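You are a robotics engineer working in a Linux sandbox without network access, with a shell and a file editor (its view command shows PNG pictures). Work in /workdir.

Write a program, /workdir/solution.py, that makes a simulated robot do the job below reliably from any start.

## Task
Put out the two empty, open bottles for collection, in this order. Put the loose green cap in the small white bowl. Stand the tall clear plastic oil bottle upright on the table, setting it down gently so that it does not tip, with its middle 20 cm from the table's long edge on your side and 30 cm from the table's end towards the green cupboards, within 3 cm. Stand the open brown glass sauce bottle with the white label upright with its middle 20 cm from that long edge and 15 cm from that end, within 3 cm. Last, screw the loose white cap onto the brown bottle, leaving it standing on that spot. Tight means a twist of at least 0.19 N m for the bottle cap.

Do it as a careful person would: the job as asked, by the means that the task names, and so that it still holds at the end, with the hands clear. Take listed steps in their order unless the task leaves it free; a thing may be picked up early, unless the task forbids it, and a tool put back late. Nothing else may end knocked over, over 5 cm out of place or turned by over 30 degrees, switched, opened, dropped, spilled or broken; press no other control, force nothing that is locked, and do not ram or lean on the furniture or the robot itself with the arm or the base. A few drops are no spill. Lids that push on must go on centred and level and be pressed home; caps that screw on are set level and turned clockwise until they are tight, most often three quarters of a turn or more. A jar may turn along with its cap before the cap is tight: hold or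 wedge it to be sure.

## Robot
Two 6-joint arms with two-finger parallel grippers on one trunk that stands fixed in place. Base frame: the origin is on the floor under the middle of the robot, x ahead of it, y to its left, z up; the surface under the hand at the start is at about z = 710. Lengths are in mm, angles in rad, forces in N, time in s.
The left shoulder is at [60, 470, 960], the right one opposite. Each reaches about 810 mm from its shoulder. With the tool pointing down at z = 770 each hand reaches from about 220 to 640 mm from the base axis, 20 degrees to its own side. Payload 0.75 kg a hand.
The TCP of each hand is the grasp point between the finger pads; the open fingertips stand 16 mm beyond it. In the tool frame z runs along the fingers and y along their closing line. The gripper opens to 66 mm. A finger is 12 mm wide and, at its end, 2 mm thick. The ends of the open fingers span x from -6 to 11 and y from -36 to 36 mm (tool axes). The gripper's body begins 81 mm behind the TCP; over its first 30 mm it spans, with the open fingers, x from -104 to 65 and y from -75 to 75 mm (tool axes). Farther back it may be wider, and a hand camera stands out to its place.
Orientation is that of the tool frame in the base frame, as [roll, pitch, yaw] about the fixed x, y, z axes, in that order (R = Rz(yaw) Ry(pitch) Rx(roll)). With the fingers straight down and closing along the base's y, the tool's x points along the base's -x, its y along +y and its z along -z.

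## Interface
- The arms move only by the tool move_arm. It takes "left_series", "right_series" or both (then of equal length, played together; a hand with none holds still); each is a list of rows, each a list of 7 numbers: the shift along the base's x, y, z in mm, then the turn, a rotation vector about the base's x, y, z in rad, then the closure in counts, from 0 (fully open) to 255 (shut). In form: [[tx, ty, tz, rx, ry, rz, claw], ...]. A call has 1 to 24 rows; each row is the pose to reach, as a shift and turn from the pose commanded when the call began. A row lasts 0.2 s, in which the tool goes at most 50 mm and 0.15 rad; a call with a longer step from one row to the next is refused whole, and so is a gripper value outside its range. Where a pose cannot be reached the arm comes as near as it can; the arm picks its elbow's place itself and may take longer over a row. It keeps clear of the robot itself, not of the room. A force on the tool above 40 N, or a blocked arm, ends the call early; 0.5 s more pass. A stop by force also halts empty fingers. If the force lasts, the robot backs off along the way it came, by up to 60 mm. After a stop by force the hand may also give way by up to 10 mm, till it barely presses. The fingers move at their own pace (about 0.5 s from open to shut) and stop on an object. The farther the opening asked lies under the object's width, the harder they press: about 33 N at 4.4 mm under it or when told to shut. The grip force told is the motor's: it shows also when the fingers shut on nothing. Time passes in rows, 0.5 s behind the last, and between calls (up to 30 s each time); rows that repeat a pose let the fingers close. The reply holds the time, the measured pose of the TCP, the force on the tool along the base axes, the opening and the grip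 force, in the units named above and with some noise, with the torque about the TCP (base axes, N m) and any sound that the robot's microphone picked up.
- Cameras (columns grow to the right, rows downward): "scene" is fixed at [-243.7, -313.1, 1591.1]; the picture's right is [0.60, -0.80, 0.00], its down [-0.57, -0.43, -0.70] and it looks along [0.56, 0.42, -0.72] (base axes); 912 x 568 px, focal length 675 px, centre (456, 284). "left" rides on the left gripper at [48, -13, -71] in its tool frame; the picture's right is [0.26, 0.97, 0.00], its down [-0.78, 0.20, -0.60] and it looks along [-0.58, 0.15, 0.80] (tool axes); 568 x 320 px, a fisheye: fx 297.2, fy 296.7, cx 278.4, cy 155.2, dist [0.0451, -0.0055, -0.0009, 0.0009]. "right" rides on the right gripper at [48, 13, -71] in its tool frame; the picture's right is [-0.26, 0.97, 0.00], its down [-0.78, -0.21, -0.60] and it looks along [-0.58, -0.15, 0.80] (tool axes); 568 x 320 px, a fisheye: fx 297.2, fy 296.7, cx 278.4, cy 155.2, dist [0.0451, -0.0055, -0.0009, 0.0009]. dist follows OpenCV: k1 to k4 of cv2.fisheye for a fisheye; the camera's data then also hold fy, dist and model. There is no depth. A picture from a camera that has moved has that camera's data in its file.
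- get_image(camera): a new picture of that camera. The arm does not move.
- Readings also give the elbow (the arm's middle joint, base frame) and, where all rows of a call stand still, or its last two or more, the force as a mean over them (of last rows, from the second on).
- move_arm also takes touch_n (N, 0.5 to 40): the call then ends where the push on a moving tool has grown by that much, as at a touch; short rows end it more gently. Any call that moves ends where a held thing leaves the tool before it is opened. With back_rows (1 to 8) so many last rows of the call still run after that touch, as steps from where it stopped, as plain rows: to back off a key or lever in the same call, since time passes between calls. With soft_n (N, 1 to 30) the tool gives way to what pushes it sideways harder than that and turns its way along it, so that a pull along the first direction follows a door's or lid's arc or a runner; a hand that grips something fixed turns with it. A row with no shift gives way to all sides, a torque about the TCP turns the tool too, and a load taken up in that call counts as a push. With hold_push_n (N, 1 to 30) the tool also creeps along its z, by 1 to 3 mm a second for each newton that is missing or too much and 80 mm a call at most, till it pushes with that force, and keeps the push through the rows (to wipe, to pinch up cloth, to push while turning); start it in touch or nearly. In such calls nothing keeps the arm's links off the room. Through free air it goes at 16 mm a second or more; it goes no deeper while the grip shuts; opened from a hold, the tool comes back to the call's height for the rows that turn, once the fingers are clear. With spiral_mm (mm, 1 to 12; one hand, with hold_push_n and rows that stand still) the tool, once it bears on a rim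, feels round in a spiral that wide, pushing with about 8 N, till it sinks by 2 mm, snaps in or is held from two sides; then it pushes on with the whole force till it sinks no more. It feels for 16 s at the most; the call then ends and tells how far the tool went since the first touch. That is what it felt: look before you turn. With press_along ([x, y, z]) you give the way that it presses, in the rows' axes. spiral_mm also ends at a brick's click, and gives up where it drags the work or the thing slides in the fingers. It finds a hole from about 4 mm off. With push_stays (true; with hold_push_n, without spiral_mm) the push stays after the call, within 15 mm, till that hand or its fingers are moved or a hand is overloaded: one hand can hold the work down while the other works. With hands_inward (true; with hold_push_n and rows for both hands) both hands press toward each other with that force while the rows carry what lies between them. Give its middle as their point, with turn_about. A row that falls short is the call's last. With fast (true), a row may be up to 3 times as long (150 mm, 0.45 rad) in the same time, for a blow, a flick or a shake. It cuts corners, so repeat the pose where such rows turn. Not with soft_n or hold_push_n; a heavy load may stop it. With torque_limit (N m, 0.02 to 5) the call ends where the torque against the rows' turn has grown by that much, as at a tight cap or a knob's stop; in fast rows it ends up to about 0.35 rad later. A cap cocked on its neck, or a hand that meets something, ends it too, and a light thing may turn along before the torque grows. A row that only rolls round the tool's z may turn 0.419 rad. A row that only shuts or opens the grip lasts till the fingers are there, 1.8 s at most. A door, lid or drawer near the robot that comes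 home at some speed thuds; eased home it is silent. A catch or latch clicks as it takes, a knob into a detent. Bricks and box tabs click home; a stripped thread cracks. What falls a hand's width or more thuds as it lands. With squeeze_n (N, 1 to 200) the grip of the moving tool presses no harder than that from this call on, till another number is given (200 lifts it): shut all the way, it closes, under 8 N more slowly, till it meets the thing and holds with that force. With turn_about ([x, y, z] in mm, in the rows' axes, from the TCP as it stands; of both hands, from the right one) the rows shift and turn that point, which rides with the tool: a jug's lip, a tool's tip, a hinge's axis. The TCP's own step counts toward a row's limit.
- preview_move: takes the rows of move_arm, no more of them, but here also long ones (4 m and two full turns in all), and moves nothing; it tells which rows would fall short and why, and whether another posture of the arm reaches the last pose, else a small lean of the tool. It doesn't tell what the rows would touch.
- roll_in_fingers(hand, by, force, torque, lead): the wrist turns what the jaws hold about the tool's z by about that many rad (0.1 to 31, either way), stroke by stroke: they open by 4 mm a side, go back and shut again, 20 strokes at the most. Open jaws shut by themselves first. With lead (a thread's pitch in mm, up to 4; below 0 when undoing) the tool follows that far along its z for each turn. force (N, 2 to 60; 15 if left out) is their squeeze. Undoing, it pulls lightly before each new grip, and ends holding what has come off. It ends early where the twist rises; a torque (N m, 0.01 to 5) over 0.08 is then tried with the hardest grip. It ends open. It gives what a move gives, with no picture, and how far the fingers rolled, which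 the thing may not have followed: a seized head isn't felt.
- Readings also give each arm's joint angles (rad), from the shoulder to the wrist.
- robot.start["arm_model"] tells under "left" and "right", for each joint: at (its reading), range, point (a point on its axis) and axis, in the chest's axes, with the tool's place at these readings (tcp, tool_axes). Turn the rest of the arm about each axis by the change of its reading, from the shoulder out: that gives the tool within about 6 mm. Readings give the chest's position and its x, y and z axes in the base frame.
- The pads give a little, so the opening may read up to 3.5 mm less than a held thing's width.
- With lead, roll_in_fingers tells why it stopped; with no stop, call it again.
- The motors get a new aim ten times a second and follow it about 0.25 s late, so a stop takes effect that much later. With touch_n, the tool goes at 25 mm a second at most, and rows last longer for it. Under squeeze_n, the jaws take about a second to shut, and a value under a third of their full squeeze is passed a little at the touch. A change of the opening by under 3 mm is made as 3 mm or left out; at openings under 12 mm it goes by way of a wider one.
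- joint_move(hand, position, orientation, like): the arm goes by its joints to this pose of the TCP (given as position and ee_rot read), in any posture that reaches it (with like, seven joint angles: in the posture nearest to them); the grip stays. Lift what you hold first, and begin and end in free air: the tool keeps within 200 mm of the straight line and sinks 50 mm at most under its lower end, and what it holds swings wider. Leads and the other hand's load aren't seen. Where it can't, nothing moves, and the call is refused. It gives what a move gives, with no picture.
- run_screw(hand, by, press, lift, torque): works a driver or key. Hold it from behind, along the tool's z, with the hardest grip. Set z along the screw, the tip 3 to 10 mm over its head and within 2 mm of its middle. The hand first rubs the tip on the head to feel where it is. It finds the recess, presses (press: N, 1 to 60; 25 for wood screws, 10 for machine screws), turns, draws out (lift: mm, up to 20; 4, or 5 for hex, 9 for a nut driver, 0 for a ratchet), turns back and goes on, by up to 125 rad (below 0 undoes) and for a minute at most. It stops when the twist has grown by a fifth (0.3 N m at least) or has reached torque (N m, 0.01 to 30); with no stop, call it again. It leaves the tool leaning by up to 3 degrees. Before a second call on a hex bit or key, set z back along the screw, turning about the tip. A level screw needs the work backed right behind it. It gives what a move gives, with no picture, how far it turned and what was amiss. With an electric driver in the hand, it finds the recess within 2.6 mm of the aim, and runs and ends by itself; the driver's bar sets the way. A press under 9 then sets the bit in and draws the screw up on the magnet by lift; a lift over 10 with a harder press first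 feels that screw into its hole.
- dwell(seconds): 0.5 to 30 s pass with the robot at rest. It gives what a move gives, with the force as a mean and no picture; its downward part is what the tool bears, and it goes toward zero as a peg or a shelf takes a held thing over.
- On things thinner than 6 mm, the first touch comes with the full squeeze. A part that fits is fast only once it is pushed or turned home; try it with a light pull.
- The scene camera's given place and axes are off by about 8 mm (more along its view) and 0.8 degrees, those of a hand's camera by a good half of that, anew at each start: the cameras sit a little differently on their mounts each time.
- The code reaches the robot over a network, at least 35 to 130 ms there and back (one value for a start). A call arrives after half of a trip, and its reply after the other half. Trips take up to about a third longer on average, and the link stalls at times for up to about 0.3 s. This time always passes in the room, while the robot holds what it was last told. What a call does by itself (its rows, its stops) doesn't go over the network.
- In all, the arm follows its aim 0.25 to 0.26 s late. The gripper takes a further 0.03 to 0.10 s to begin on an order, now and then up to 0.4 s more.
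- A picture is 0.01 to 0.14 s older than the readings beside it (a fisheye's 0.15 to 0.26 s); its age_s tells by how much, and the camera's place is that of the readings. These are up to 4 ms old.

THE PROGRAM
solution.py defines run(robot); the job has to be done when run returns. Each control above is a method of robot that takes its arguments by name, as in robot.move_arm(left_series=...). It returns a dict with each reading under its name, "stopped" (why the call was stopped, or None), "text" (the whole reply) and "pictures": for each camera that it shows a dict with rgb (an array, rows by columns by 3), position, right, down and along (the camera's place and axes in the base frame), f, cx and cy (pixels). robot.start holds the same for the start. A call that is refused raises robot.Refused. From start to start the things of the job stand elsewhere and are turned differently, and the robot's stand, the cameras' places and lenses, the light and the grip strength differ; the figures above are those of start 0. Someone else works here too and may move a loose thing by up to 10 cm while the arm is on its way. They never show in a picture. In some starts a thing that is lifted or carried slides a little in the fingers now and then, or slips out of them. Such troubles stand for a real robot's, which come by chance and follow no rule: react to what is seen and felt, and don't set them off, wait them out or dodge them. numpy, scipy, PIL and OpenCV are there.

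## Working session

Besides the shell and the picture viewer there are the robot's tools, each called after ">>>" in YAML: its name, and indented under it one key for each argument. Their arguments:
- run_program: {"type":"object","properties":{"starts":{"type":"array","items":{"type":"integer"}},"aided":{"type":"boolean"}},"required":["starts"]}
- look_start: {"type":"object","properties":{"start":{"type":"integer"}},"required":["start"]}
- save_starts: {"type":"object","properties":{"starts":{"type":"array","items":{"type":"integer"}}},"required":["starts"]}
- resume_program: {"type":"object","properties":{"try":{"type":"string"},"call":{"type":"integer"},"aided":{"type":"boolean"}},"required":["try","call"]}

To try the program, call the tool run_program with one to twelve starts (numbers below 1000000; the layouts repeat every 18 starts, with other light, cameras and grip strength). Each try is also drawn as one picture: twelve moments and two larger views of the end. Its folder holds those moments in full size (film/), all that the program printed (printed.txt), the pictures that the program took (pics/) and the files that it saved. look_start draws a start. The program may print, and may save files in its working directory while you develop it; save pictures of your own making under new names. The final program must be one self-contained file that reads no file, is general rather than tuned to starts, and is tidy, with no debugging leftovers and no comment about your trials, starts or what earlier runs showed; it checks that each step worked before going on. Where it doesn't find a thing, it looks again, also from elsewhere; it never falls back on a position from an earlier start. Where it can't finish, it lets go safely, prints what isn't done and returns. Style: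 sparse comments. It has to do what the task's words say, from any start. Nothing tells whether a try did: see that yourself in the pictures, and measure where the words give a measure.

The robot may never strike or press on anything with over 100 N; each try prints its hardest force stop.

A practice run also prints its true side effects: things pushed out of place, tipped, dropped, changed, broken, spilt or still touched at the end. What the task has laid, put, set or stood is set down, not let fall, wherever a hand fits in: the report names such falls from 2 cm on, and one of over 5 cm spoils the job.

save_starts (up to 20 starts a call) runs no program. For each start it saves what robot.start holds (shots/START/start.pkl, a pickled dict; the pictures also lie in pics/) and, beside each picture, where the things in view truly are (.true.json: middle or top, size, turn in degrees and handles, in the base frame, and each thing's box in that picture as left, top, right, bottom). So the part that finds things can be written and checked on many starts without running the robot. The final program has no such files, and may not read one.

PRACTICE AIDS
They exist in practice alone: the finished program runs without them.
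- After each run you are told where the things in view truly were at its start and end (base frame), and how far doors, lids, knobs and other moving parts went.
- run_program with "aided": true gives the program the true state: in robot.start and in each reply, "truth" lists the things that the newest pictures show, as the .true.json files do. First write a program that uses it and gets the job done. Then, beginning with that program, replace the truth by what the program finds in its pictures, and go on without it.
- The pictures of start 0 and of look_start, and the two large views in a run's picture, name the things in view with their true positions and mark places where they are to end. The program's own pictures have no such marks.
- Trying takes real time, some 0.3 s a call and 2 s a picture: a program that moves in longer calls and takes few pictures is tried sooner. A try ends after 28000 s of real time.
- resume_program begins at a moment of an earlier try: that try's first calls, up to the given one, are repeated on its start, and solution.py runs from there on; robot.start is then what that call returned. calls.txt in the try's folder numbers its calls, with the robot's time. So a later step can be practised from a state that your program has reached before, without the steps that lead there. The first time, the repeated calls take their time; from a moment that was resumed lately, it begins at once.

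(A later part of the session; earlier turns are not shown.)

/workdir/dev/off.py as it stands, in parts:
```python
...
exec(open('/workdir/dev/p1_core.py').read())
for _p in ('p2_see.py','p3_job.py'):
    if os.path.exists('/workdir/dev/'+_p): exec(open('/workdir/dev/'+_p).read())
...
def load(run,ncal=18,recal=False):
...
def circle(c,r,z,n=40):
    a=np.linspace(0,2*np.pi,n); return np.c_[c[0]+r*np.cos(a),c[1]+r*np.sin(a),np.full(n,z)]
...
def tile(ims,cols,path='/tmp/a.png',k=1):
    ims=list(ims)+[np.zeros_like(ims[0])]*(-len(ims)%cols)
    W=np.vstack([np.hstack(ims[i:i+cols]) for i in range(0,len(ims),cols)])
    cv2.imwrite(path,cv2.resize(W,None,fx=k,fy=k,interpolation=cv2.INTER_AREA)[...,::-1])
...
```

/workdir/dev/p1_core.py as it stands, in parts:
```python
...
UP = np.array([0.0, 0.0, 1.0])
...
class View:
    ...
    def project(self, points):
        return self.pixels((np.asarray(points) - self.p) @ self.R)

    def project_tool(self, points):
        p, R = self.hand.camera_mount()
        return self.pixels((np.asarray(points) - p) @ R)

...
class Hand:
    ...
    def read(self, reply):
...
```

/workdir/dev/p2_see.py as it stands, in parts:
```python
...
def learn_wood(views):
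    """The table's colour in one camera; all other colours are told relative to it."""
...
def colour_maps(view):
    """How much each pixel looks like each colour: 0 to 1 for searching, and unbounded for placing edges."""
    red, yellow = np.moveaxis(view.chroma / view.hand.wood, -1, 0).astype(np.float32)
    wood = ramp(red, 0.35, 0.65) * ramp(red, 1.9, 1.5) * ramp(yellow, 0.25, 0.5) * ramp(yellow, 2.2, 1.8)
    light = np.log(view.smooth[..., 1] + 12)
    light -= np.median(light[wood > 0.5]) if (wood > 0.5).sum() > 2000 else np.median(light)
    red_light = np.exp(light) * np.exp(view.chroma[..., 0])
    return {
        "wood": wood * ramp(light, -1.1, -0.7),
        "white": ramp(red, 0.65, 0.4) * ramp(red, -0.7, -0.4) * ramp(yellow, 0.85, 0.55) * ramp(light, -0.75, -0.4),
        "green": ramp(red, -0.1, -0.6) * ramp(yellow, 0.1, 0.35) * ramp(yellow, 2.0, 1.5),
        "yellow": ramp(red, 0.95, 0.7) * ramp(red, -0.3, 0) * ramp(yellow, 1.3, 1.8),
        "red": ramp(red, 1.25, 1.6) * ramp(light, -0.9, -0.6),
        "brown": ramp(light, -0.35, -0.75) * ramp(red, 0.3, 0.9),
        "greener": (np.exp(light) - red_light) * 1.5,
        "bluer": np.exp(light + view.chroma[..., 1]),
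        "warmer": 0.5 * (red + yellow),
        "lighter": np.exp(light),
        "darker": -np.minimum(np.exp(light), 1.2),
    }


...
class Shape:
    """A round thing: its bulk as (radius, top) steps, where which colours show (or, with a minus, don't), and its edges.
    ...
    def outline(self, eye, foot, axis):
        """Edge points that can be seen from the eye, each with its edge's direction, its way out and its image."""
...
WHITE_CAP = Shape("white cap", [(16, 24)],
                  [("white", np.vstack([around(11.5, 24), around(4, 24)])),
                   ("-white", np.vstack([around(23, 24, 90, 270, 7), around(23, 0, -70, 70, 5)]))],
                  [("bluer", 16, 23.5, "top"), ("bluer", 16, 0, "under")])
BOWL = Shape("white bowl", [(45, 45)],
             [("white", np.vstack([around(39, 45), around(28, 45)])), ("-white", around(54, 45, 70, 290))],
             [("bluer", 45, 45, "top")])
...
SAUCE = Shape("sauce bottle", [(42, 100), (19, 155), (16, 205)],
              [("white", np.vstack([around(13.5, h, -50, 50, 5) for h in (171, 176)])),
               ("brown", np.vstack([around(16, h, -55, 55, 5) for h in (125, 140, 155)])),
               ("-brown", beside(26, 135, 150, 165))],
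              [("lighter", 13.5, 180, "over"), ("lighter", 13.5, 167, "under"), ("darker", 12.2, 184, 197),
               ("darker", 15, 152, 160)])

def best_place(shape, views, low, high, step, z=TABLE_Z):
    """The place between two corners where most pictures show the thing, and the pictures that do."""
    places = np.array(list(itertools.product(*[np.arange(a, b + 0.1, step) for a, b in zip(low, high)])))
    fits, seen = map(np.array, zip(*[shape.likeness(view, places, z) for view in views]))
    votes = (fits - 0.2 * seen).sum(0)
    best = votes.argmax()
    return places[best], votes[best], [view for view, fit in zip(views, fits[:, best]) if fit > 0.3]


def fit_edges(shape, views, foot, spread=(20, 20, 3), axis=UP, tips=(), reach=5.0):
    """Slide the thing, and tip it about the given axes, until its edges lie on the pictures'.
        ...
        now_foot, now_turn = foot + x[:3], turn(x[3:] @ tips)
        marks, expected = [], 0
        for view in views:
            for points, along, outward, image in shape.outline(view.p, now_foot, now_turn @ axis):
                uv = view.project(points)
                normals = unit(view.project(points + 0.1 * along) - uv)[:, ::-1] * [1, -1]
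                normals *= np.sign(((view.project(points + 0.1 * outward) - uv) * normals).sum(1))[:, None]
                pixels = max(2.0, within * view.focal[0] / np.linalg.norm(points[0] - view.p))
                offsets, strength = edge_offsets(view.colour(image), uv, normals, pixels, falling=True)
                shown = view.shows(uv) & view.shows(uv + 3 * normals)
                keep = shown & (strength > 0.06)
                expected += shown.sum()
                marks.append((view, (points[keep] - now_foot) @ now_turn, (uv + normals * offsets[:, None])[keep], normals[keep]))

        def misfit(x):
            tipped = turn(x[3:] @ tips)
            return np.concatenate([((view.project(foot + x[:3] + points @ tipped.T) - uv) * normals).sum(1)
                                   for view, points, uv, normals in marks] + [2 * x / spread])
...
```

```bash
cd /workdir/runs; cut -c1-230 019_start0/notes.txt
```

```text
  68.2 misfit 0.76
  89.5 BEARINGS [ 201.  -251.7] yaw -0.05 green c [329. 117.] e[-1. -3.] | white b [425. 252.] e[-1. -3.] | oil bot [581.  37.] e[ 1. -3.] | sauce b [ 599. -211.] e[-0. -4.] | white c [ 340. -193.] e[-0. -3.] | mortar [597. 294.] 
 120.1 AROUND ['green cap', 'white bowl'] call 59 green c [329. 117.] e[-1. -3.] | white b [425. 253.] e[-1. -2.] | oil bot [581.  37.] e[ 1. -3.] | sauce b [ 599. -211.] e[-0. -4.] | white c [ 340. -193.] e[ 0. -3.] | mortar [597
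 120.1 PLAN green cap left lean 0.25 headings -0.92 -0.54
 127.5   spot v23 green cap [327.5 120.1 708.9] err [-2.5  0.1 -1.1] fit 1.0 true [330. 120. 719.] yaw -90 tilt 0
 129.6   spot v24 green cap [328.5 120.  708. ] err [-1.5  0.  -2. ] fit 1.0 true [330. 120. 719.] yaw -90 tilt 0
 131.8   spot v25 green cap [328.8 119.4 708.1] err [-1.2 -0.6 -1.9] fit 1.0 true [330. 120. 719.] yaw -90 tilt 0
 133.7   hold v26 green cap pt [ 4.8 -1.   9.1] w 35.5 foot [327.9 119.  708.2] err [-1.1 -0.  -1.8] fit 1.0 true [329. 119. 719.] yaw -90 tilt 0
 133.7 TOOK green cap call 69
 133.7 ROUTE [(327, 118, 767), (360, 163, 767), (392, 207, 767), (425, 252, 767)]
 135.6   hold v27 green cap pt [ 4.6 -0.8  9.1] w 35.5 foot [327.8 119.  768.4] err [-1.2 -1.  -2.6] fit 1.0 true [329. 120. 780.] yaw -90 tilt 0
 137.4   hold v28 green cap pt [ 4.9 -0.9  8.6] w 35.5 foot [360.6 161.3 770.2] err [-1.4 -0.7 -1.8] fit 1.0 true [362. 162. 781.] yaw -83 tilt 1
 139.2   hold v29 green cap pt [ 4.8 -0.2  8.8] w 35.5 foot [393.1 209.1 766.8] err [-1.9 -0.9 -2.2] fit 0.89 true [395. 210. 778.] yaw -75 tilt 0
 141.1   hold v30 green cap pt [ 5.1 -0.6  9. ] w 35.5 foot [425.8 252.7 764.5] err [-2.2 -0.3 -2.5] fit 0.95 true [428. 253. 776.] yaw -65 tilt 0
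 141.1   spot v30 white bowl [424.9 254.1 705.9] err [-1.1 -0.9 -4.1] fit 0.64 true [426. 255. 732.] yaw -165 tilt 0
 147.9 LOWERED -2.3 [429.9 252.4 736.7] F [-1.2  2.7 18. ] call 84
 153.0 RELEASED call 87
 154.5   spot v31 green cap [425.3 254.  715.5] err [-3.7  0.  -1.5] fit 0.72 true [429. 254. 726.] yaw -65 tilt 0
 154.5   spot v31 white bowl [423.6 254.  706.4] err [-2.4 -1.  -3.6] fit 1.0 true [426. 255. 732.] yaw -165 tilt 0
 227.7 AROUND ['oil bottle'] call 136 green c [429. 252.] e[-0. -2.] | white b [425. 252.] e[-1. -3.] | oil bot [581.  37.] e[ 1. -3.] | sauce b [ 599. -211.] e[-0. -4.] | white c [ 340. -193.] e[-0. -3.] | mortar [597. 288.] e[-1
 227.7 PLAN oil bottle left lean 0.75 headings -0.69 -0.89
 243.5   spot v53 oil bottle [581.7  37.5 705.7] err [ 1.7 -2.5 -4.3] fit 1.0 true [580.  40. 846.] yaw -90 tilt 0
 245.3   spot v54 oil bottle [581.7  37.9 706. ] err [ 1.7 -2.1 -4. ] fit 0.98 true [580.  40. 846.] yaw -90 tilt 0
 246.9   spot v55 oil bottle [580.9  38.4 706.1] err [ 0.9 -1.6 -3.9] fit 0.76 true [580.  40. 846.] yaw -90 tilt 0
 248.4   spot v56 oil bottle [581.   38.3 706.2] err [ 1.  -1.7 -3.8] fit 0.74 true [580.  40. 846.] yaw -90 tilt 0
 249.8   spot v57 oil bottle [581.1  38.2 705.9] err [ 1.1 -1.8 -4.1] fit 0.69 true [580.  40. 846.] yaw -90 tilt 0
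 251.4   hold v58 oil bottle pt [ 1.7 -0.2  4.3] w 30.0 foot [583.4  35.8 704.7] err [ 2.4 -4.2 -6.3] fit 1.0 true [581.  40. 847.] yaw -90 tilt 0
 251.4 TOOK oil bottle call 151
 251.4 ROUTE [(583, 35, 730), (522, 39, 730), (461, 44, 730), (401, 48, 730)]
 252.8   hold v59 oil bottle pt [ 1.7 -0.1  5.1] w 30.0 foot [584.   33.4 732. ] err [ 4.  -4.6 -7. ] fit 0.95 true [580.  38. 875.] yaw -90 tilt 0
 254.9   hold v60 oil bottle pt [ 2.2 -0.2  3.9] w 30.0 foot [517.3  41.3 724.8] err [ 4.3 -4.7 -5.2] fit 1.0 true [513.  46. 866.] yaw -94 tilt 1
 256.7   hold v61 oil bottle pt [ 1.3 -0.2  6.7] w 30.0 foot [460.5  45.3 730.1] err [ 3.5 -5.7 -6.9] fit 0.91 true [457.  51. 873.] yaw -97 tilt 1
 258.5   hold v62 oil bottle pt [ 4.1 -0.2  4.1] w 29.6 foot [400.8  50.2 732.9] err [ 1.8 -2.8 -5.1] fit 0.86 true [399.  53. 874.] yaw -100 tilt 1
 264.5 LOWERED -4.3 [403.1  47.1 973.5] F [ 10.7 -10.4   7.7] call 166
 271.9 RELEASED call 170
 271.9   spot v63 oil bottle [400.6  49.3 706.1] err [ 0.6 -1.7 -3.9] fit 0.93 true [400.  51. 846.] yaw -99 tilt 0
 285.5 AROUND ['sauce bottle'] call 179 green c [429. 252.] e[-0. -2.] | white b [468. 153.] e[  42. -102.] | oil bot [401.  49.] e[ 1. -2.] | sauce b [ 599. -211.] e[ 0. -4.] | white c [ 338. -194.] e[-2. -4.] | mortar [597. 288.
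 285.5 PLAN sauce bottle right lean 0.60 headings 0.45 1.02
 294.5   spot v67 sauce bottle [ 601.6 -211.8  704.2] err [ 2.6 -4.8 -5.8] fit 0.98 true [ 599. -207.  810.] yaw 111 tilt 0
 296.3   spot v68 sauce bottle [ 604.  -210.8  703.2] err [ 5.  -3.8 -6.8] fit 0.93 true [ 599. -207.  810.] yaw 111 tilt 0
 298.0   spot v69 sauce bottle [ 602.4 -211.6  703.4] err [ 3.4 -4.6 -6.6] fit 0.91 true [ 599. -207.  810.] yaw 111 tilt 0
 299.4   spot v70 sauce bottle [ 602.3 -211.3  703.7] err [ 3.3 -4.3 -6.3] fit 0.77 true [ 599. -207.  810.] yaw 111 tilt 0
 304.7   spot v71 sauce bottle [ 601.5 -211.5  703.8] err [ 2.5 -4.5 -6.2] fit 0.71 true [ 599. -207.  810.] yaw 111 tilt 0
 306.1   hold v72 sauce bottle pt [ 3.5 -0.8  0.7] w 26.6 foot [ 601.6 -212.   704. ] err [ 2.6 -4.  -6. ] fit 0.7 true [ 599. -208.  810.] yaw 111 tilt 0
 306.1 TOOK sauce bottle call 198
 306.1 ROUTE [(601, -211, 730), (551, -184, 730), (501, -156, 730), (451, -129, 730), (401, -101, 730)]
 307.5   hold v73 sauce bottle pt [ 4.1 -0.6  0.4] w 26.6 foot [ 601.1 -212.1  724.5] err [ 3.1 -3.1 -5.5] fit 0.71 true [ 598. -209.  830.] yaw 112 tilt 1
 309.4   hold v74 sauce bottle pt [ 3.7 -0.4  1.3] w 26.6 foot [ 546.6 -188.3  728. ] err [ 3.6 -3.3 -6. ] fit 0.7 true [ 543. -185.  834.] yaw 120 tilt 0
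 311.2   hold v75 sauce bottle pt [ 4.4 -0.8  0.7] w 26.6 foot [ 499.5 -158.   732.2] err [ 2.5 -4.  -5.8] fit 0.78 true [ 497. -154.  838.] yaw 129 tilt 0
 313.0   hold v76 sauce bottle pt [ 4.2 -0.9  0.6] w 26.6 foot [ 452.1 -129.1  732.5] err [ 2.1 -4.1 -5.5] fit 0.72 true [ 450. -125.  838.] yaw 137 tilt 1
 314.8   hold v77 sauce bottle pt [ 4.3 -1.4  1.3] w 26.6 foot [ 402.2 -102.2  729.5] err [ 3.2 -3.2 -5.5] fit 0.6 true [399. -99. 835.] yaw 145 tilt 0
 322.4 LOWERED -5.5 [402.2 -97.  882.9] F [0.6 1.9 9.3] call 217
 329.4 RELEASED call 221
 329.4   spot v78 sauce bottle [406.5 -96.1 703.1] err [ 7.5  0.9 -6.9] fit 0.86 true [399. -97. 810.] yaw 145 tilt 0
 353.8 AROUND ['white cap', 'sauce bottle'] call 235 green c [428. 251.] e[-1. -3.] | white b [425. 252.] e[-1. -3.] | oil bot [400.  41.] e[  0. -10.] | sauce b [ 400. -101.] e[ 1. -4.] | white c [ 339. -193.] e[-1. -3.] | mortar
 364.7   spot v84 white cap [ 339.  -194.4  709.4] err [-1.  -4.4 -0.6] fit 1.0 true [ 340. -190.  722.] yaw -90 tilt 0
 366.7   spot v85 white cap [ 340.3 -194.   708. ] err [ 0.3 -4.  -2. ] fit 1.0 true [ 340. -190.  722.] yaw -90 tilt 0
 373.7   spot v86 white cap [ 340.9 -194.3  707.1] err [ 0.9 -4.3 -2.9] fit 1.0 true [ 340. -190.  722.] yaw -90 tilt 0
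 375.1   hold v87 white cap pt [-0.6  0.3  9.8] w 30.7 foot [ 340.2 -195.6  707.4] err [ 1.2 -4.6 -2.6] fit 1.0 true [ 339. -191.  722.] yaw -90 tilt 0
 375.1 TOOK white cap call 251
 376.4   hold v88 white cap pt [-0.9  0.2 10. ] w 30.7 foot [ 339.1 -196.4  730.9] err [ 1.1 -4.4 -3.1] fit 1.0 true [ 338. -192.  746.] yaw -90 tilt 1
 380.8   hold v89 white cap pt [-0.8  0.1 10.2] w 30.7 foot [ 341.5 -195.7  946.6] err [ 1.5 -2.7 -2.4] fit 0.79 true [ 340. -193.  961.] yaw -90 tilt 1
 383.6   hold v90 white cap pt [-0.8 -0.2  9.6] w 30.7 foot [399.6 -99.8 938.9] err [ 1.6 -2.8 -3.1] fit 1.0 true [398. -97. 954.] yaw -90 tilt 1
 397.9   hold v91 white cap pt [-3.7 -1.2 10.6] w 30.7 foot [ 394.3 -102.1  934.6] err [-0.7 -3.1 -4.4] fit 0.5 true [395. -99. 951.] yaw 108 tilt 1
 400.3   hold v92 white cap pt [-3.2 -1.1  9.1] w 30.7 foot [ 400.5 -100.   945.2] err [ 0.5 -3.  -2.8] fit 0.55 true [400. -97. 960.] yaw 108 tilt 1
 402.9   hold v93 white cap pt [-0.9 -1.   2.3] w 30.7 foot [406.5 -97.8 935.4] err [ 2.5 -1.8  3.4] fit 0.42 true [404. -96. 944.] yaw 108 tilt 1
 407.4   hold v94 white cap pt [ 1.4  0.7 -3.4] w 30.7 foot [407.3 -99.4 923.7] err [ 5.3 -2.4  9.7] fit 0.5 true [402. -97. 926.] yaw 108 tilt 1
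 410.9 LOWERED 15.3 [402.8 -99.1 931.9] F [12.9 14.2  7.1] call 277
 413.7 STOPPED right stopped in row 12 (right hand): the force on the tool passed its limit at 40 N (the readings are from after the stop); the commanded pose is now the measured one
 413.7 EXC lower Trouble('a move was stopped: stopped in row 12 (right hand): the force on the tool passed its limit at 40 N (the readings are from after the stop); the commanded pose is now the measured one') call 278
 413.7 END call 278 cpu 35
```

```bash
cd /workdir/runs; for s in 1 2 3; do echo == $s; sed -n '/TOOK white/,$p' 019_start$s/notes.txt | cut -c1-210 | head -42; done
```

```text
== 1
 318.2 TOOK white cap call 207
 319.4   hold v68 white cap pt [0.7 0.4 8.8] w 30.8 foot [ 342.1 -190.2  730.2] err [ 1.1 -2.2  0.2] fit 1.0 true [ 341. -188.  742.] yaw -90 tilt 0
 323.9   hold v69 white cap pt [0.7 0.4 8.5] w 30.8 foot [ 343.  -194.8  945. ] err [ 3.  -3.8  1. ] fit 0.82 true [ 340. -191.  956.] yaw -90 tilt 0
 326.5   hold v70 white cap pt [ 0.6 -0.   8.2] w 30.8 foot [ 399.2 -104.5  939.4] err [ 3.2 -4.5  1.4] fit 1.0 true [ 396. -100.  950.] yaw -90 tilt 1
 341.0   hold v71 white cap pt [0.3 0.2 8.2] w 30.8 foot [ 400.8 -103.1  932. ] err [ 4.8 -4.1  2. ] fit 0.32 true [396. -99. 942.] yaw 106 tilt 1
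 343.6   hold v72 white cap pt [0.6 0.  8.2] w 30.8 foot [ 402.9 -106.1  945.3] err [ 4.9 -4.1  1.3] fit 0.35 true [ 398. -102.  956.] yaw 106 tilt 2
 345.3   hold v73 white cap pt [0.4 2.5 8.2] w 30.8 foot [ 403.9 -110.1  929. ] err [ 4.9 -6.1  2. ] fit 0.5 true [ 399. -104.  939.] yaw 106 tilt 2
 347.7   hold v74 white cap pt [-0.3  2.6  8.8] w 30.8 foot [ 402.4 -106.7  917.8] err [ 4.4 -6.7  0.8] fit 0.5 true [ 398. -100.  929.] yaw 106 tilt 2
 351.6 LOWERED 5.8 [ 403.3 -104.2  934.6] F [11.5 13.3  5. ] call 231
 355.3 STOPPED right stopped in row 16 (right hand): the force on the tool passed its limit at 40 N (the readings are from after the stop); the commanded pose is now the measured one
 355.3 EXC lower Trouble('a move was stopped: stopped in row 16 (right hand): the force on the tool passed its limit at 40 N (the readings are from after the stop); the commanded pose is now the measured one') 
 355.3 END call 232 cpu 29
== 2
 376.9 TOOK white cap call 234
 378.3   hold v85 white cap pt [ 2.1 -0.2  8.8] w 31.4 foot [ 342.8 -135.7  732.8] err [0.8 0.3 0.8] fit 1.0 true [ 342. -136.  744.] yaw -91 tilt 0
 382.9   hold v86 white cap pt [ 2.3 -0.3  8.8] w 31.4 foot [ 342.9 -140.9  944.6] err [ 0.9 -0.9  1.6] fit 0.91 true [ 342. -140.  955.] yaw -90 tilt 0
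 385.6   hold v87 white cap pt [2.1 0.  8.7] w 31.4 foot [397.  -51.8 940.6] err [ 1.  -0.8  1.6] fit 0.97 true [396. -51. 951.] yaw -90 tilt 1
 399.3   hold v88 white cap pt [0.7 0.8 9.1] w 31.4 foot [399.2 -51.2 926.7] err [ 1.2 -1.2  0.7] fit 0.59 true [398. -50. 938.] yaw 92 tilt 1
 402.3   hold v89 white cap pt [0.5 1.2 8.8] w 31.4 foot [399.1 -53.3 946.2] err [ 1.1 -1.3  1.2] fit 0.56 true [398. -52. 957.] yaw 92 tilt 1
 404.1   hold v90 white cap pt [0.8 0.9 8.8] w 31.4 foot [398.9 -52.1 926.9] err [ 1.9 -1.1  0.9] fit 0.69 true [397. -51. 938.] yaw 92 tilt 1
 405.5   hold v91 white cap pt [-6.8 -1.1 16.9] w 31.4 foot [391.4 -54.4 910.6] err [-6.6 -3.4 -6.4] fit 0.45 true [398. -51. 929.] yaw 92 tilt 1
 411.5 LOWERED -1.7 [407.  -49.6 935.2] F [18.6 21.1  6.1] call 259
 416.2 STOPPED right stopped in row 20 (right hand): the force on the tool passed its limit at 43 N (the readings are from after the stop); the commanded pose is now the measured one
 416.2 EXC lower Trouble('a move was stopped: stopped in row 20 (right hand): the force on the tool passed its limit at 43 N (the readings are from after the stop); the commanded pose is now the measured one') 
 416.2 END call 260 cpu 35
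== 3
 404.2 TOOK white cap call 263
 405.5   hold v87 white cap pt [0.2 1.4 8.9] w 31.3 foot [ 397.4 -242.3  731.4] err [ 5.4 -3.3 -3.6] fit 1.0 true [ 392. -239.  747.] yaw -90 tilt 0
 410.0   hold v88 white cap pt [0.5 1.5 9. ] w 31.3 foot [ 396.2 -243.7  946.2] err [ 8.2 -3.7 -3.8] fit 0.94 true [ 388. -240.  962.] yaw -90 tilt 0
 413.0   hold v89 white cap pt [0.6 1.4 9. ] w 31.3 foot [ 455.2 -153.8  941.1] err [ 8.2 -3.8 -3.9] fit 0.97 true [ 447. -150.  957.] yaw -90 tilt 1
 420.9   hold v90 white cap pt [0.2 1.4 9. ] w 31.3 foot [ 457.3 -154.5  936. ] err [11.3 -1.5 -4. ] fit 0.36 true [ 446. -153.  952.] yaw 6 tilt 1
 423.3   hold v91 white cap pt [0.4 1.4 9. ] w 31.3 foot [ 455.5 -153.4  944.7] err [11.5 -1.4 -4.3] fit 0.36 true [ 444. -152.  961.] yaw 6 tilt 2
 426.0   hold v92 white cap pt [-1.   2.6  9.3] w 31.3 foot [ 456.3 -156.5  928.3] err [10.3 -3.5 -4.7] fit 0.42 true [ 446. -153.  945.] yaw 5 tilt 2
 427.4   hold v93 white cap pt [-0.9  2.3  9.2] w 31.3 foot [ 457.4 -155.   917.2] err [ 9.4 -3.  -3.8] fit 0.46 true [ 448. -152.  933.] yaw 6 tilt 2
 437.4 LOWERED -15.5 [ 456.7 -151.9  913.7] F [ 7.3  4.3 10.1] call 293
 439.8 LOWERED -4.9 [ 458.4 -152.5  913.3] F [16.2 11.8 13.4] call 296
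 444.6   lean 18 [ 458.6 -152.6  913.3]  F [ 0.2 -1.2 16.5] T [-3.  0. -4.] w 31.3 q6 -2.742
 446.4   twist [ 458.2 -154.7  912.1]  F [-4.5 -6.6 14.3] T [ -9. -14.   6.] w 31.3 q6 -1.553
 446.4       true [ 449. -152.  905.] yaw -63 tilt 0 true [ 449. -152.  810.] yaw -75 tilt 0
 448.4   twist [ 457.7 -154.2  911.3]  F [-2.9 -4.4 14.6] T [-16. -29.   6.] w 31.3 q6 -0.351
 448.4       true [ 450. -152.  904.] yaw -132 tilt 0 true [ 450. -152.  810.] yaw -75 tilt 0
 450.4   twist [ 456.5 -153.5  910. ]  F [ 6.6  4.7 17.5] T [-62.  25.   2.] w 31.3 q6 0.848
 450.4       true [ 450. -152.  903.] yaw 159 tilt 1 true [ 450. -152.  810.] yaw -77 tilt 0
 455.5   lean 31 [ 456.6 -152.4  909.9]  F [-2.4 -2.2 29.8] T [ -6. -29.  -2.] w 31.3 q6 0.855
 459.5 STOPPED right stopped in row 12 (right hand): the torque grew by the amount asked; the commanded pose is now the measured one
 459.5   twist [ 456.9 -153.6  909. ]  F [0.  0.9 1.2] T [  0.   1. -11.] w 31.3 q6 1.953
 459.5       true [ 449. -154.  903.] yaw 96 tilt 0 true [ 449. -154.  810.] yaw -82 tilt 0
 467.7   lean 31 [ 456.4 -154.   909.2]  F [-6.8 -5.4 28. ] T [ 40. -30.   1.] w 31.3 q6 1.944
 468.9 STOPPED right stopped in row 3 (right hand): the torque grew by the amount asked; the commanded pose is now the measured one
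 468.9   twist [ 456.4 -154.7  908.6]  F [1.5 2.  2.5] T [-13.  16.  -9.] w 31.3 q6 2.065
 468.9       true [ 449. -155.  903.] yaw 90 tilt 0 true [ 449. -155.  810.] yaw -82 tilt 0
 475.7 RELEASED call 321
 484.1 END call 325 cpu 34
```

```bash
cd /workdir/dev; cat > v3.py <<'E'
from off import *
ims=[]
for run,idx in eval(sys.argv[1]):
    H,V,T=load(run)
    for i in idx:
        im=V[i].rgb.copy(); cv2.putText(im,f'{run[-2:]} v{i} t{V[i].t:.0f}',(4,16),0,.55,(0,255,255),2); ims.append(im)
tile(ims,int(sys.argv[2]),k=float(sys.argv[3]))
E
python v3.py "[('019_start0',[90,91,92,93,94]),('019_start1',[70,71,72,73,74]),('019_start2',[87,88,89,90,91]),('019_start3',[89,90,91,92,93])]" 5 0.68
```

```text
(no output)
```

View /tmp/a.png

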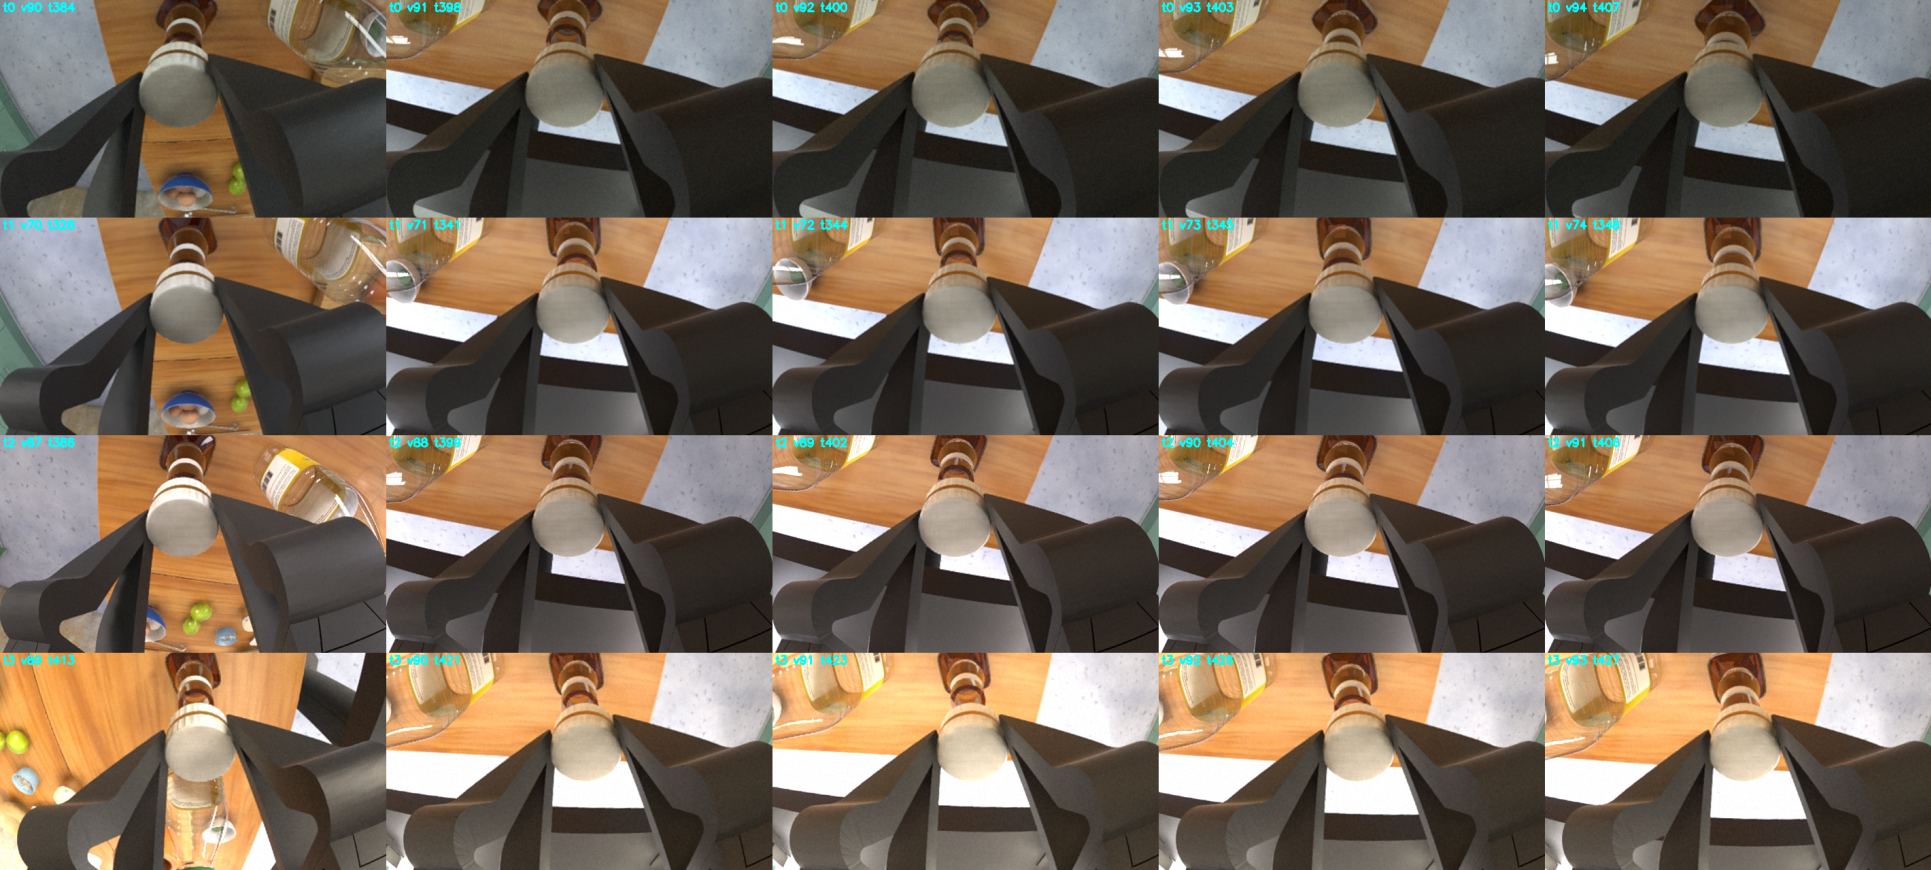

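```bash
cd /workdir/dev; cat > /tmp/z.py <<'E'
import sys; sys.path.insert(0,'/workdir/dev')
from off import *
ims=[]
for run,idx,pt in [('019_start0',[89,91,93],[-0.8,0.1,10.2]),('019_start1',[69,71,74],[.7,.4,8.5]),('019_start3',[88,90,93],[.5,1.5,9]),('019_start2',[86,88,91],[2.2,-.2,8.8])]:
    H,V,T=load(run)
    for k,i in enumerate(idx):
        v=V[i]; K=3; im=cv2.resize(v.rgb,None,fx=K,fy=K,interpolation=cv2.INTER_CUBIC)
        if k!=2:
          for h in (0,8,12,23.5):
            a=np.linspace(-1.3,1.3,9) if h<20 else np.linspace(0,6.28,30); P=np.c_[pt[0]+16*np.cos(a),pt[1]+16*np.sin(a),np.full(len(a),pt[2]+15-h)]
            for u in v.project_tool(P): cv2.circle(im,tuple((((u+.5)*K-.5)*16).astype(int).tolist()),20,(255,0,255),-1,cv2.LINE_AA,4)
        c=(v.project_tool(np.array(pt))*K).astype(int); ims.append(im[0:620,c[0]-230:c[0]+230])
tile(ims,6,k=.72)
E
python /tmp/z.py
```

```text
(no output)
```

View /tmp/a.png

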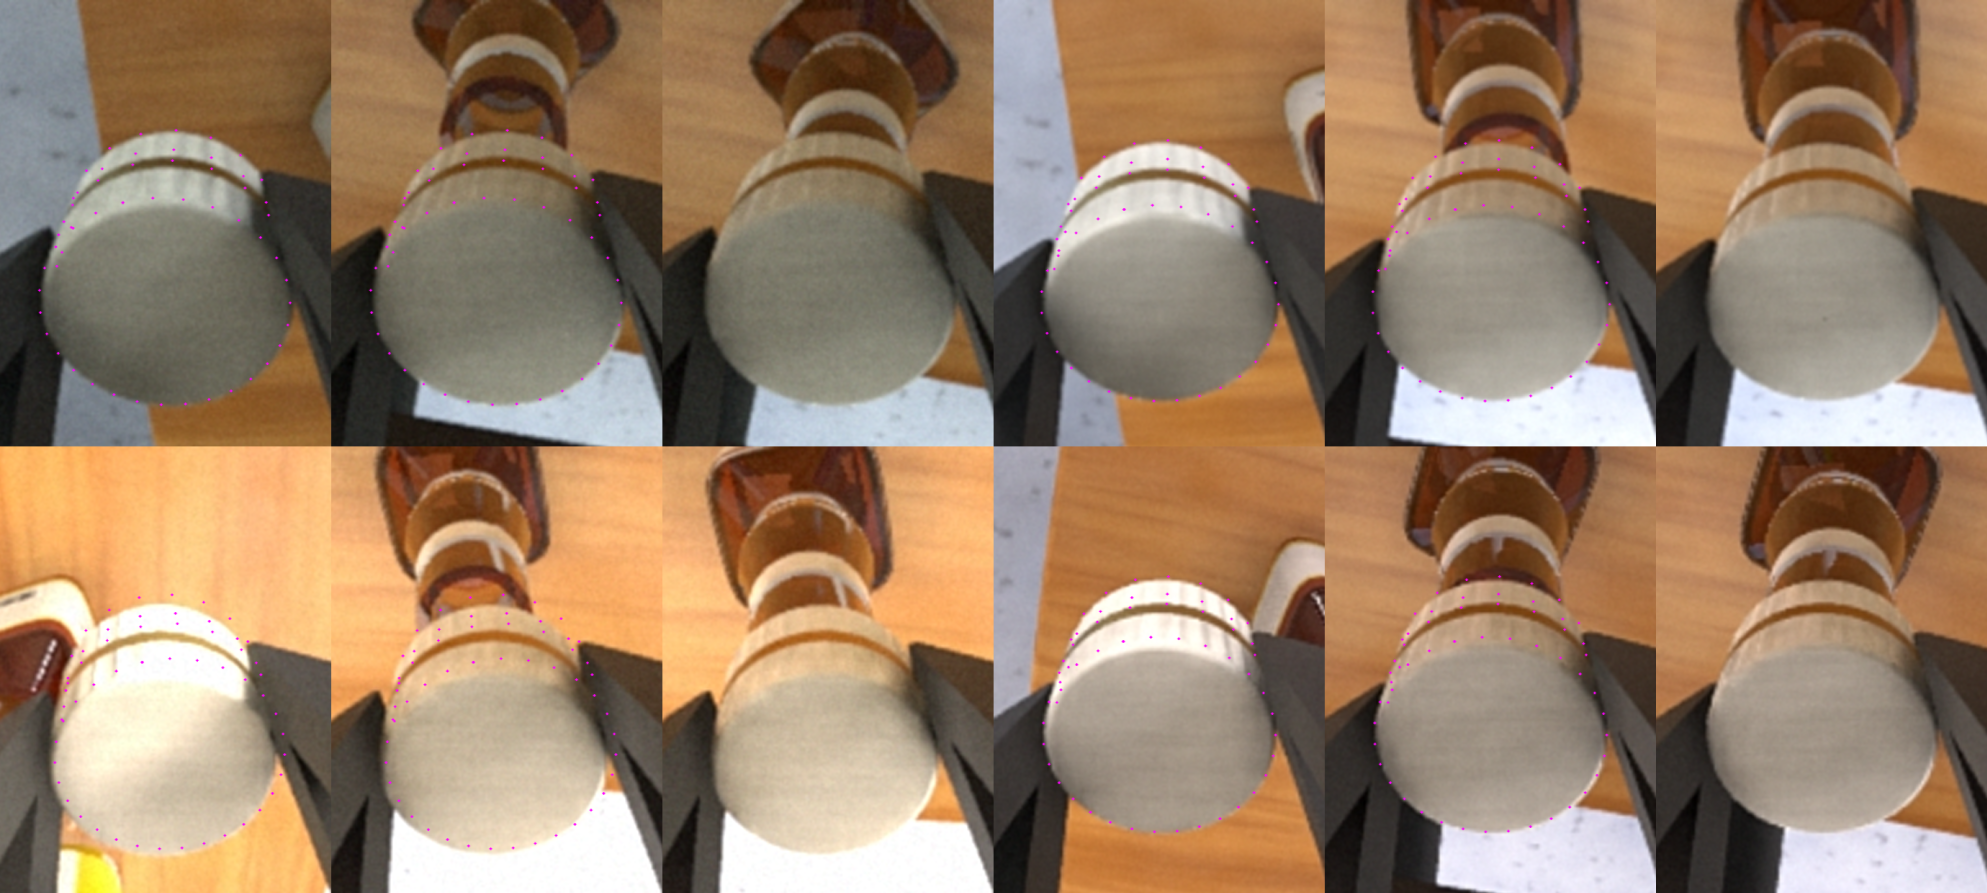

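```bash
cd /workdir/dev; python - <<'E'
s=open('p2_see.py').read()
s=s.replace('''        "darker": -np.minimum(np.exp(light), 1.2),
''','''        "darker": -np.minimum(np.exp(light), 1.2),
        "any": np.exp(light[..., None] + np.dstack([view.chroma, np.zeros_like(light)])),
''')
s=s.replace('''[("bluer", 16, 23.5, "top"), ("bluer", 16, 0, "under")])''','''[("bluer", 16, 23.5, "top"), ("bluer", 16, 0, "under")])
NEAR_CAP = Shape(WHITE_CAP.name, WHITE_CAP.bulk, WHITE_CAP.colours,
                 [("any", 16, 23.5, "top"), ("bluer", 16, 0, "under"), ("bluer", 16, 8, "over"), ("bluer", 16, 11.7, "under")])''')
s=s.replace('''def best_place(''','''NECK_BAND = Shape(SAUCE.name, SAUCE.bulk, SAUCE.colours[:1], [("bluer", 13.5, 180, "over"), ("bluer", 13.5, 167, "under")])


def best_place(''').replace('''])


NECK_BAND''','''])
NECK_BAND''')
s=s.replace('''normals, pixels, falling=True)
                shown''','''normals, pixels, falling=image != "any")
                shown''')
open('p2_see.py','w').write(s)
E
cat > c8.py <<'E'
from off import *
ims=[]
for run,idx,g in [('019_start0',[90,91,92,93],87),('019_start1',[70,71,72,73,74],67),('019_start2',[87,88,89,90,91],84),('019_start3',[89,90,91,92,93],86)]:
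    H,V,T=load(run)
    for h in H.values(): learn_wood([v for v in V[:18] if v.hand is h])
    print(run,'je',np.degrees(H['right'].joint_error),'me',H['right'].mount_error[:3],np.degrees(H['right'].mount_error[3:]))
    v=V[g]; f,ax,ag=fit_edges(NEAR_CAP,[v],v.tool_p+v.tool_R@[0,0,24],(6,6,6)); z0=f[2]; held=v.tool_R.T@(f-v.tool_p); print(' grasp',held,'z0 %.1f'%z0,ag,'tilt',np.degrees(v.tool_R[:2,2]))
    c,_,_=best_place(SAUCE,V[g-10:g-3],V[idx[0]].tool_p[:2]-30,V[idx[0]].tool_p[:2]+30,3)
    for i in idx:
        v=V[i]; f,ax,ag=fit_edges(NEAR_CAP,[v],v.tool_p+v.tool_R@held,(6,6,6))
        f2,ax2,ag2=fit_edges(NEAR_CAP,[v],v.tool_p+v.tool_R@held,(6,6,6),tips=[v.tool_R[:,1]])
        b,_,bg=fit_edges(NECK_BAND,[v],np.r_[c,z0],(10,10,.3)); b2,_,bg2=fit_edges(NECK_BAND,[V[idx[0]],v],np.r_[c,z0],(10,10,3))
        t=np.array(v.truth['bottle cap']['centre'])-v.truth['fish sauce bottle']['centre']
        print('  ',i,'held',v.tool_R.T@(f-v.tool_p),'%.2f'%ag,'tip',v.tool_R.T@(f2-v.tool_p),np.degrees((v.tool_R.T@ax2)[:2]),'%.2f'%ag2,'| band',b,'%.2f'%bg,'rel err',(f-b)[:2]-t[:2],'| two',b2,'%.2f'%bg2,(f-b2)[:2]-t[:2],'dz %.1f'%(f[2]-z0-t[2]-88))
        K=2; im=cv2.resize(v.rgb,None,fx=K,fy=K,interpolation=cv2.INTER_CUBIC)
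        for sh,ft,a in ((NEAR_CAP,f2,ax2),(NECK_BAND,b,UP)):
            for P,*_ in sh.outline(v.p,ft,a):
                for u in v.project(P): cv2.circle(im,tuple((((u+.5)*K-.5)*16).astype(int).tolist()),16,(255,0,255),-1,cv2.LINE_AA,4)
        cc=(v.project(f)*K).astype(int); ims.append(im[0:400,cc[0]-140:cc[0]+140])
tile(ims,7)
E
python c8.py
```

```text
019_start0 je [ 0.3  0.7 -0.3 -1.5 -0.1 -3.8] me [-3.5  4.5  6.2] [ 0.3 -0.7  0.2]
 grasp [-1.9  0.1 25.7] z0 706.5 0.8596491228070176 tilt [-0.5 -0.2]
   90 held [-2.2  0.1 26.2] 0.79 tip [-0.9  0.1 25.7] [-3.7 -0.4] 0.96 | band [ 400.2 -100.5  706.5] 0.96 rel err [1.7 0.5] | two [ 400.1 -100.4  707.3] 0.96 [1.9 0.5] dz -1.2
   91 held [-1.7 -0.3 26.4] 0.92 tip [-9.3  0.8 24.1] [27.8  0.2] 0.71 | band [ 402.4 -100.1  706.5] 0.50 rel err [0.6 0.5] | two [ 401.2 -100.4  702.9] 0.70 [1.8 0.8] dz -1.8
   92 held [-2.  -0.2 26.4] 0.93 tip [-7.6  1.3 24.3] [24.1 -0.1] 0.81 | band [402.4 -99.9 706.5] 0.61 rel err [1.2 0.3] | two [ 401.2 -100.4  703. ] 0.71 [2.4 0.8] dz -1.6
   93 held [-2.  -0.1 26.4] 0.84 tip [-1.   0.  25.9] [-3.9 -0.1] 0.91 | band [402.6 -99.8 706.5] 0.64 rel err [0.9 0.2] | two [ 401.2 -100.4  703. ] 0.70 [2.3 0.8] dz -2.1
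019_start1 je [-0.3  0.1  0.2 -0.8 -0.5 -1.8] me [0.1 2.9 0.2] [ 0.  -0.3  0.2]
 grasp [-1.  -0.  25.5] z0 709.0 0.8275862068965517 tilt [0.6 0.3]
   70 held [-1.3  0.  25.7] 0.79 tip [ 0.3  0.1 25. ] [-5.4 -0.2] 0.98 | band [ 403.3 -105.5  709. ] 1.00 rel err [ 1.5 -0.1] | two [ 403.1 -105.4  709.9] 1.00 [ 1.7 -0.1] dz 0.2
   71 held [-1.2 -0.3 25.9] 0.77 tip [ 0.2 -0.1 25.3] [-5.5  0.8] 0.97 | band [ 402.3 -107.5  709. ] 0.57 rel err [ 1.6 -0.2] | two [ 402.8 -106.1  710.6] 0.66 [ 1.  -1.6] dz 0.1
   72 held [-1.4 -0.2 26. ] 0.72 tip [ 0.2  0.  25.2] [-5.4  0.2] 0.95 | band [ 402.2 -107.6  709. ] 0.64 rel err [ 1.4 -0.4] | two [ 402.8 -106.1  710.7] 0.68 [ 0.8 -1.8] dz -0.6
   73 held [-1.5 -0.1 25.9] 0.72 tip [ 0.3  0.1 25. ] [-5.7  0.1] 0.95 | band [ 402.3 -107.7  709. ] 0.50 rel err [0.6 0.1] | two [ 402.9 -106.3  710.3] 0.66 [ 0.1 -1.3] dz 0.1
   74 held [-1.4 -0.1 25.8] 0.76 tip [ 0.2  0.  25.1] [-5.4  0.2] 0.95 | band [ 402.2 -107.7  709. ] 0.46 rel err [ 0.7 -0.5] | two [ 402.8 -106.2  710.6] 0.66 [ 0.1 -2. ] dz -0.5
019_start2 je [-0.4  0.2 -0.3  1.1  0.3  0. ] me [ 0.2  3.4 -2.4] [ 0.  -0.3 -0.1]
 grasp [ 0.8 -0.6 25. ] z0 710.4 0.9833333333333333 tilt [0.3 0.3]
   87 held [ 0.5 -0.5 25.1] 0.80 tip [ 1.7 -0.5 24.8] [-4.4 -0.3] 0.97 | band [400.  -51.6 710.4] 1.00 rel err [ 1.1 -0. ] | two [399.8 -51.6 711. ] 0.96 [ 1.2 -0. ] dz 0.1
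   88 held [ 0.9 -0.9 25.4] 0.97 tip [ 1.7 -0.8 25.2] [-4.7  0.8] 0.95 | band [398.8 -52.4 710.4] 0.57 rel err [0.6 0.2] | two [399.4 -51.8 712.6] 0.77 [-0.1 -0.5] dz -0.8
   89 held [ 0.5 -0.8 25.5] 0.84 tip [ 1.7 -0.7 25.2] [-4.7  0. ] 0.97 | band [398.6 -52.4 710.4] 0.68 rel err [ 0.4 -0. ] | two [399.3 -51.8 712.9] 0.79 [-0.3 -0.6] dz -0.8
   90 held [ 0.6 -0.5 25.2] 0.90 tip [ 1.7 -0.6 25.1] [-4.7 -0.3] 1.00 | band [399.  -52.3 710.4] 0.71 rel err [ 0.8 -0. ] | two [399.4 -51.7 712.5] 0.75 [ 0.4 -0.6] dz -0.8
   91 held [ 0.6 -0.5 25.2] 0.85 tip [ 1.7 -0.5 24.9] [-4.7 -0.4] 0.98 | band [398.8 -52.3 710.4] 0.50 rel err [ 0.7 -0.2] | two [399.4 -51.7 712.5] 0.73 [ 0.  -0.8] dz -0.1
019_start3 je [-0.7  0.7  0.   1.5 -2.4 -2.3] me [ 3.3 -3.1 -1.6] [-0.2 -0.  -0.2]
 grasp [-2.3 -0.1 25.7] z0 704.9 0.8524590163934426 tilt [0.3 0.3]
   89 held [-2.4 -0.  25.6] 0.79 tip [-1.   0.  24.9] [-4.5  0.4] 0.97 | band [ 454.7 -154.4  704.9] 0.89 rel err [0.6 0.8] | two [ 454.7 -154.6  705.4] 0.89 [0.6 1. ] dz -0.1
   90 held [-2.5 -0.4 26.8] 0.86 tip [-1.5 -0.2 26.3] [-4.6  0.3] 0.97 | band [ 455.4 -154.8  704.9] 0.61 rel err [0.5 0.9] | two [ 455.  -154.4  704.5] 0.71 [0.9 0.4] dz -1.6
   91 held [-2.9 -0.4 27.2] 0.84 tip [-1.6 -0.3 26.7] [-4.7  0.3] 0.97 | band [ 455.5 -155.   704.9] 0.71 rel err [0.1 1.1] | two [ 455.  -154.5  705. ] 0.71 [0.6 0.6] dz -2.2
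   92 held [-2.9 -0.3 26.8] 0.80 tip [-1.3 -0.1 26. ] [-5.   0.2] 0.97 | band [ 455.4 -154.9  704.9] 0.57 rel err [0.1 0.5] | two [ 455.  -154.4  704.7] 0.71 [0.5 0.1] dz -2.0
   93 held [-2.8 -0.2 26.7] 0.75 tip [-1.2 -0.  25.9] [-5.1  0.2] 1.00 | band [ 455.2 -154.9  704.9] 0.54 rel err [-0.4  0.8] | two [ 454.8 -154.4  705. ] 0.70 [-0.1  0.4] dz -1.1
```

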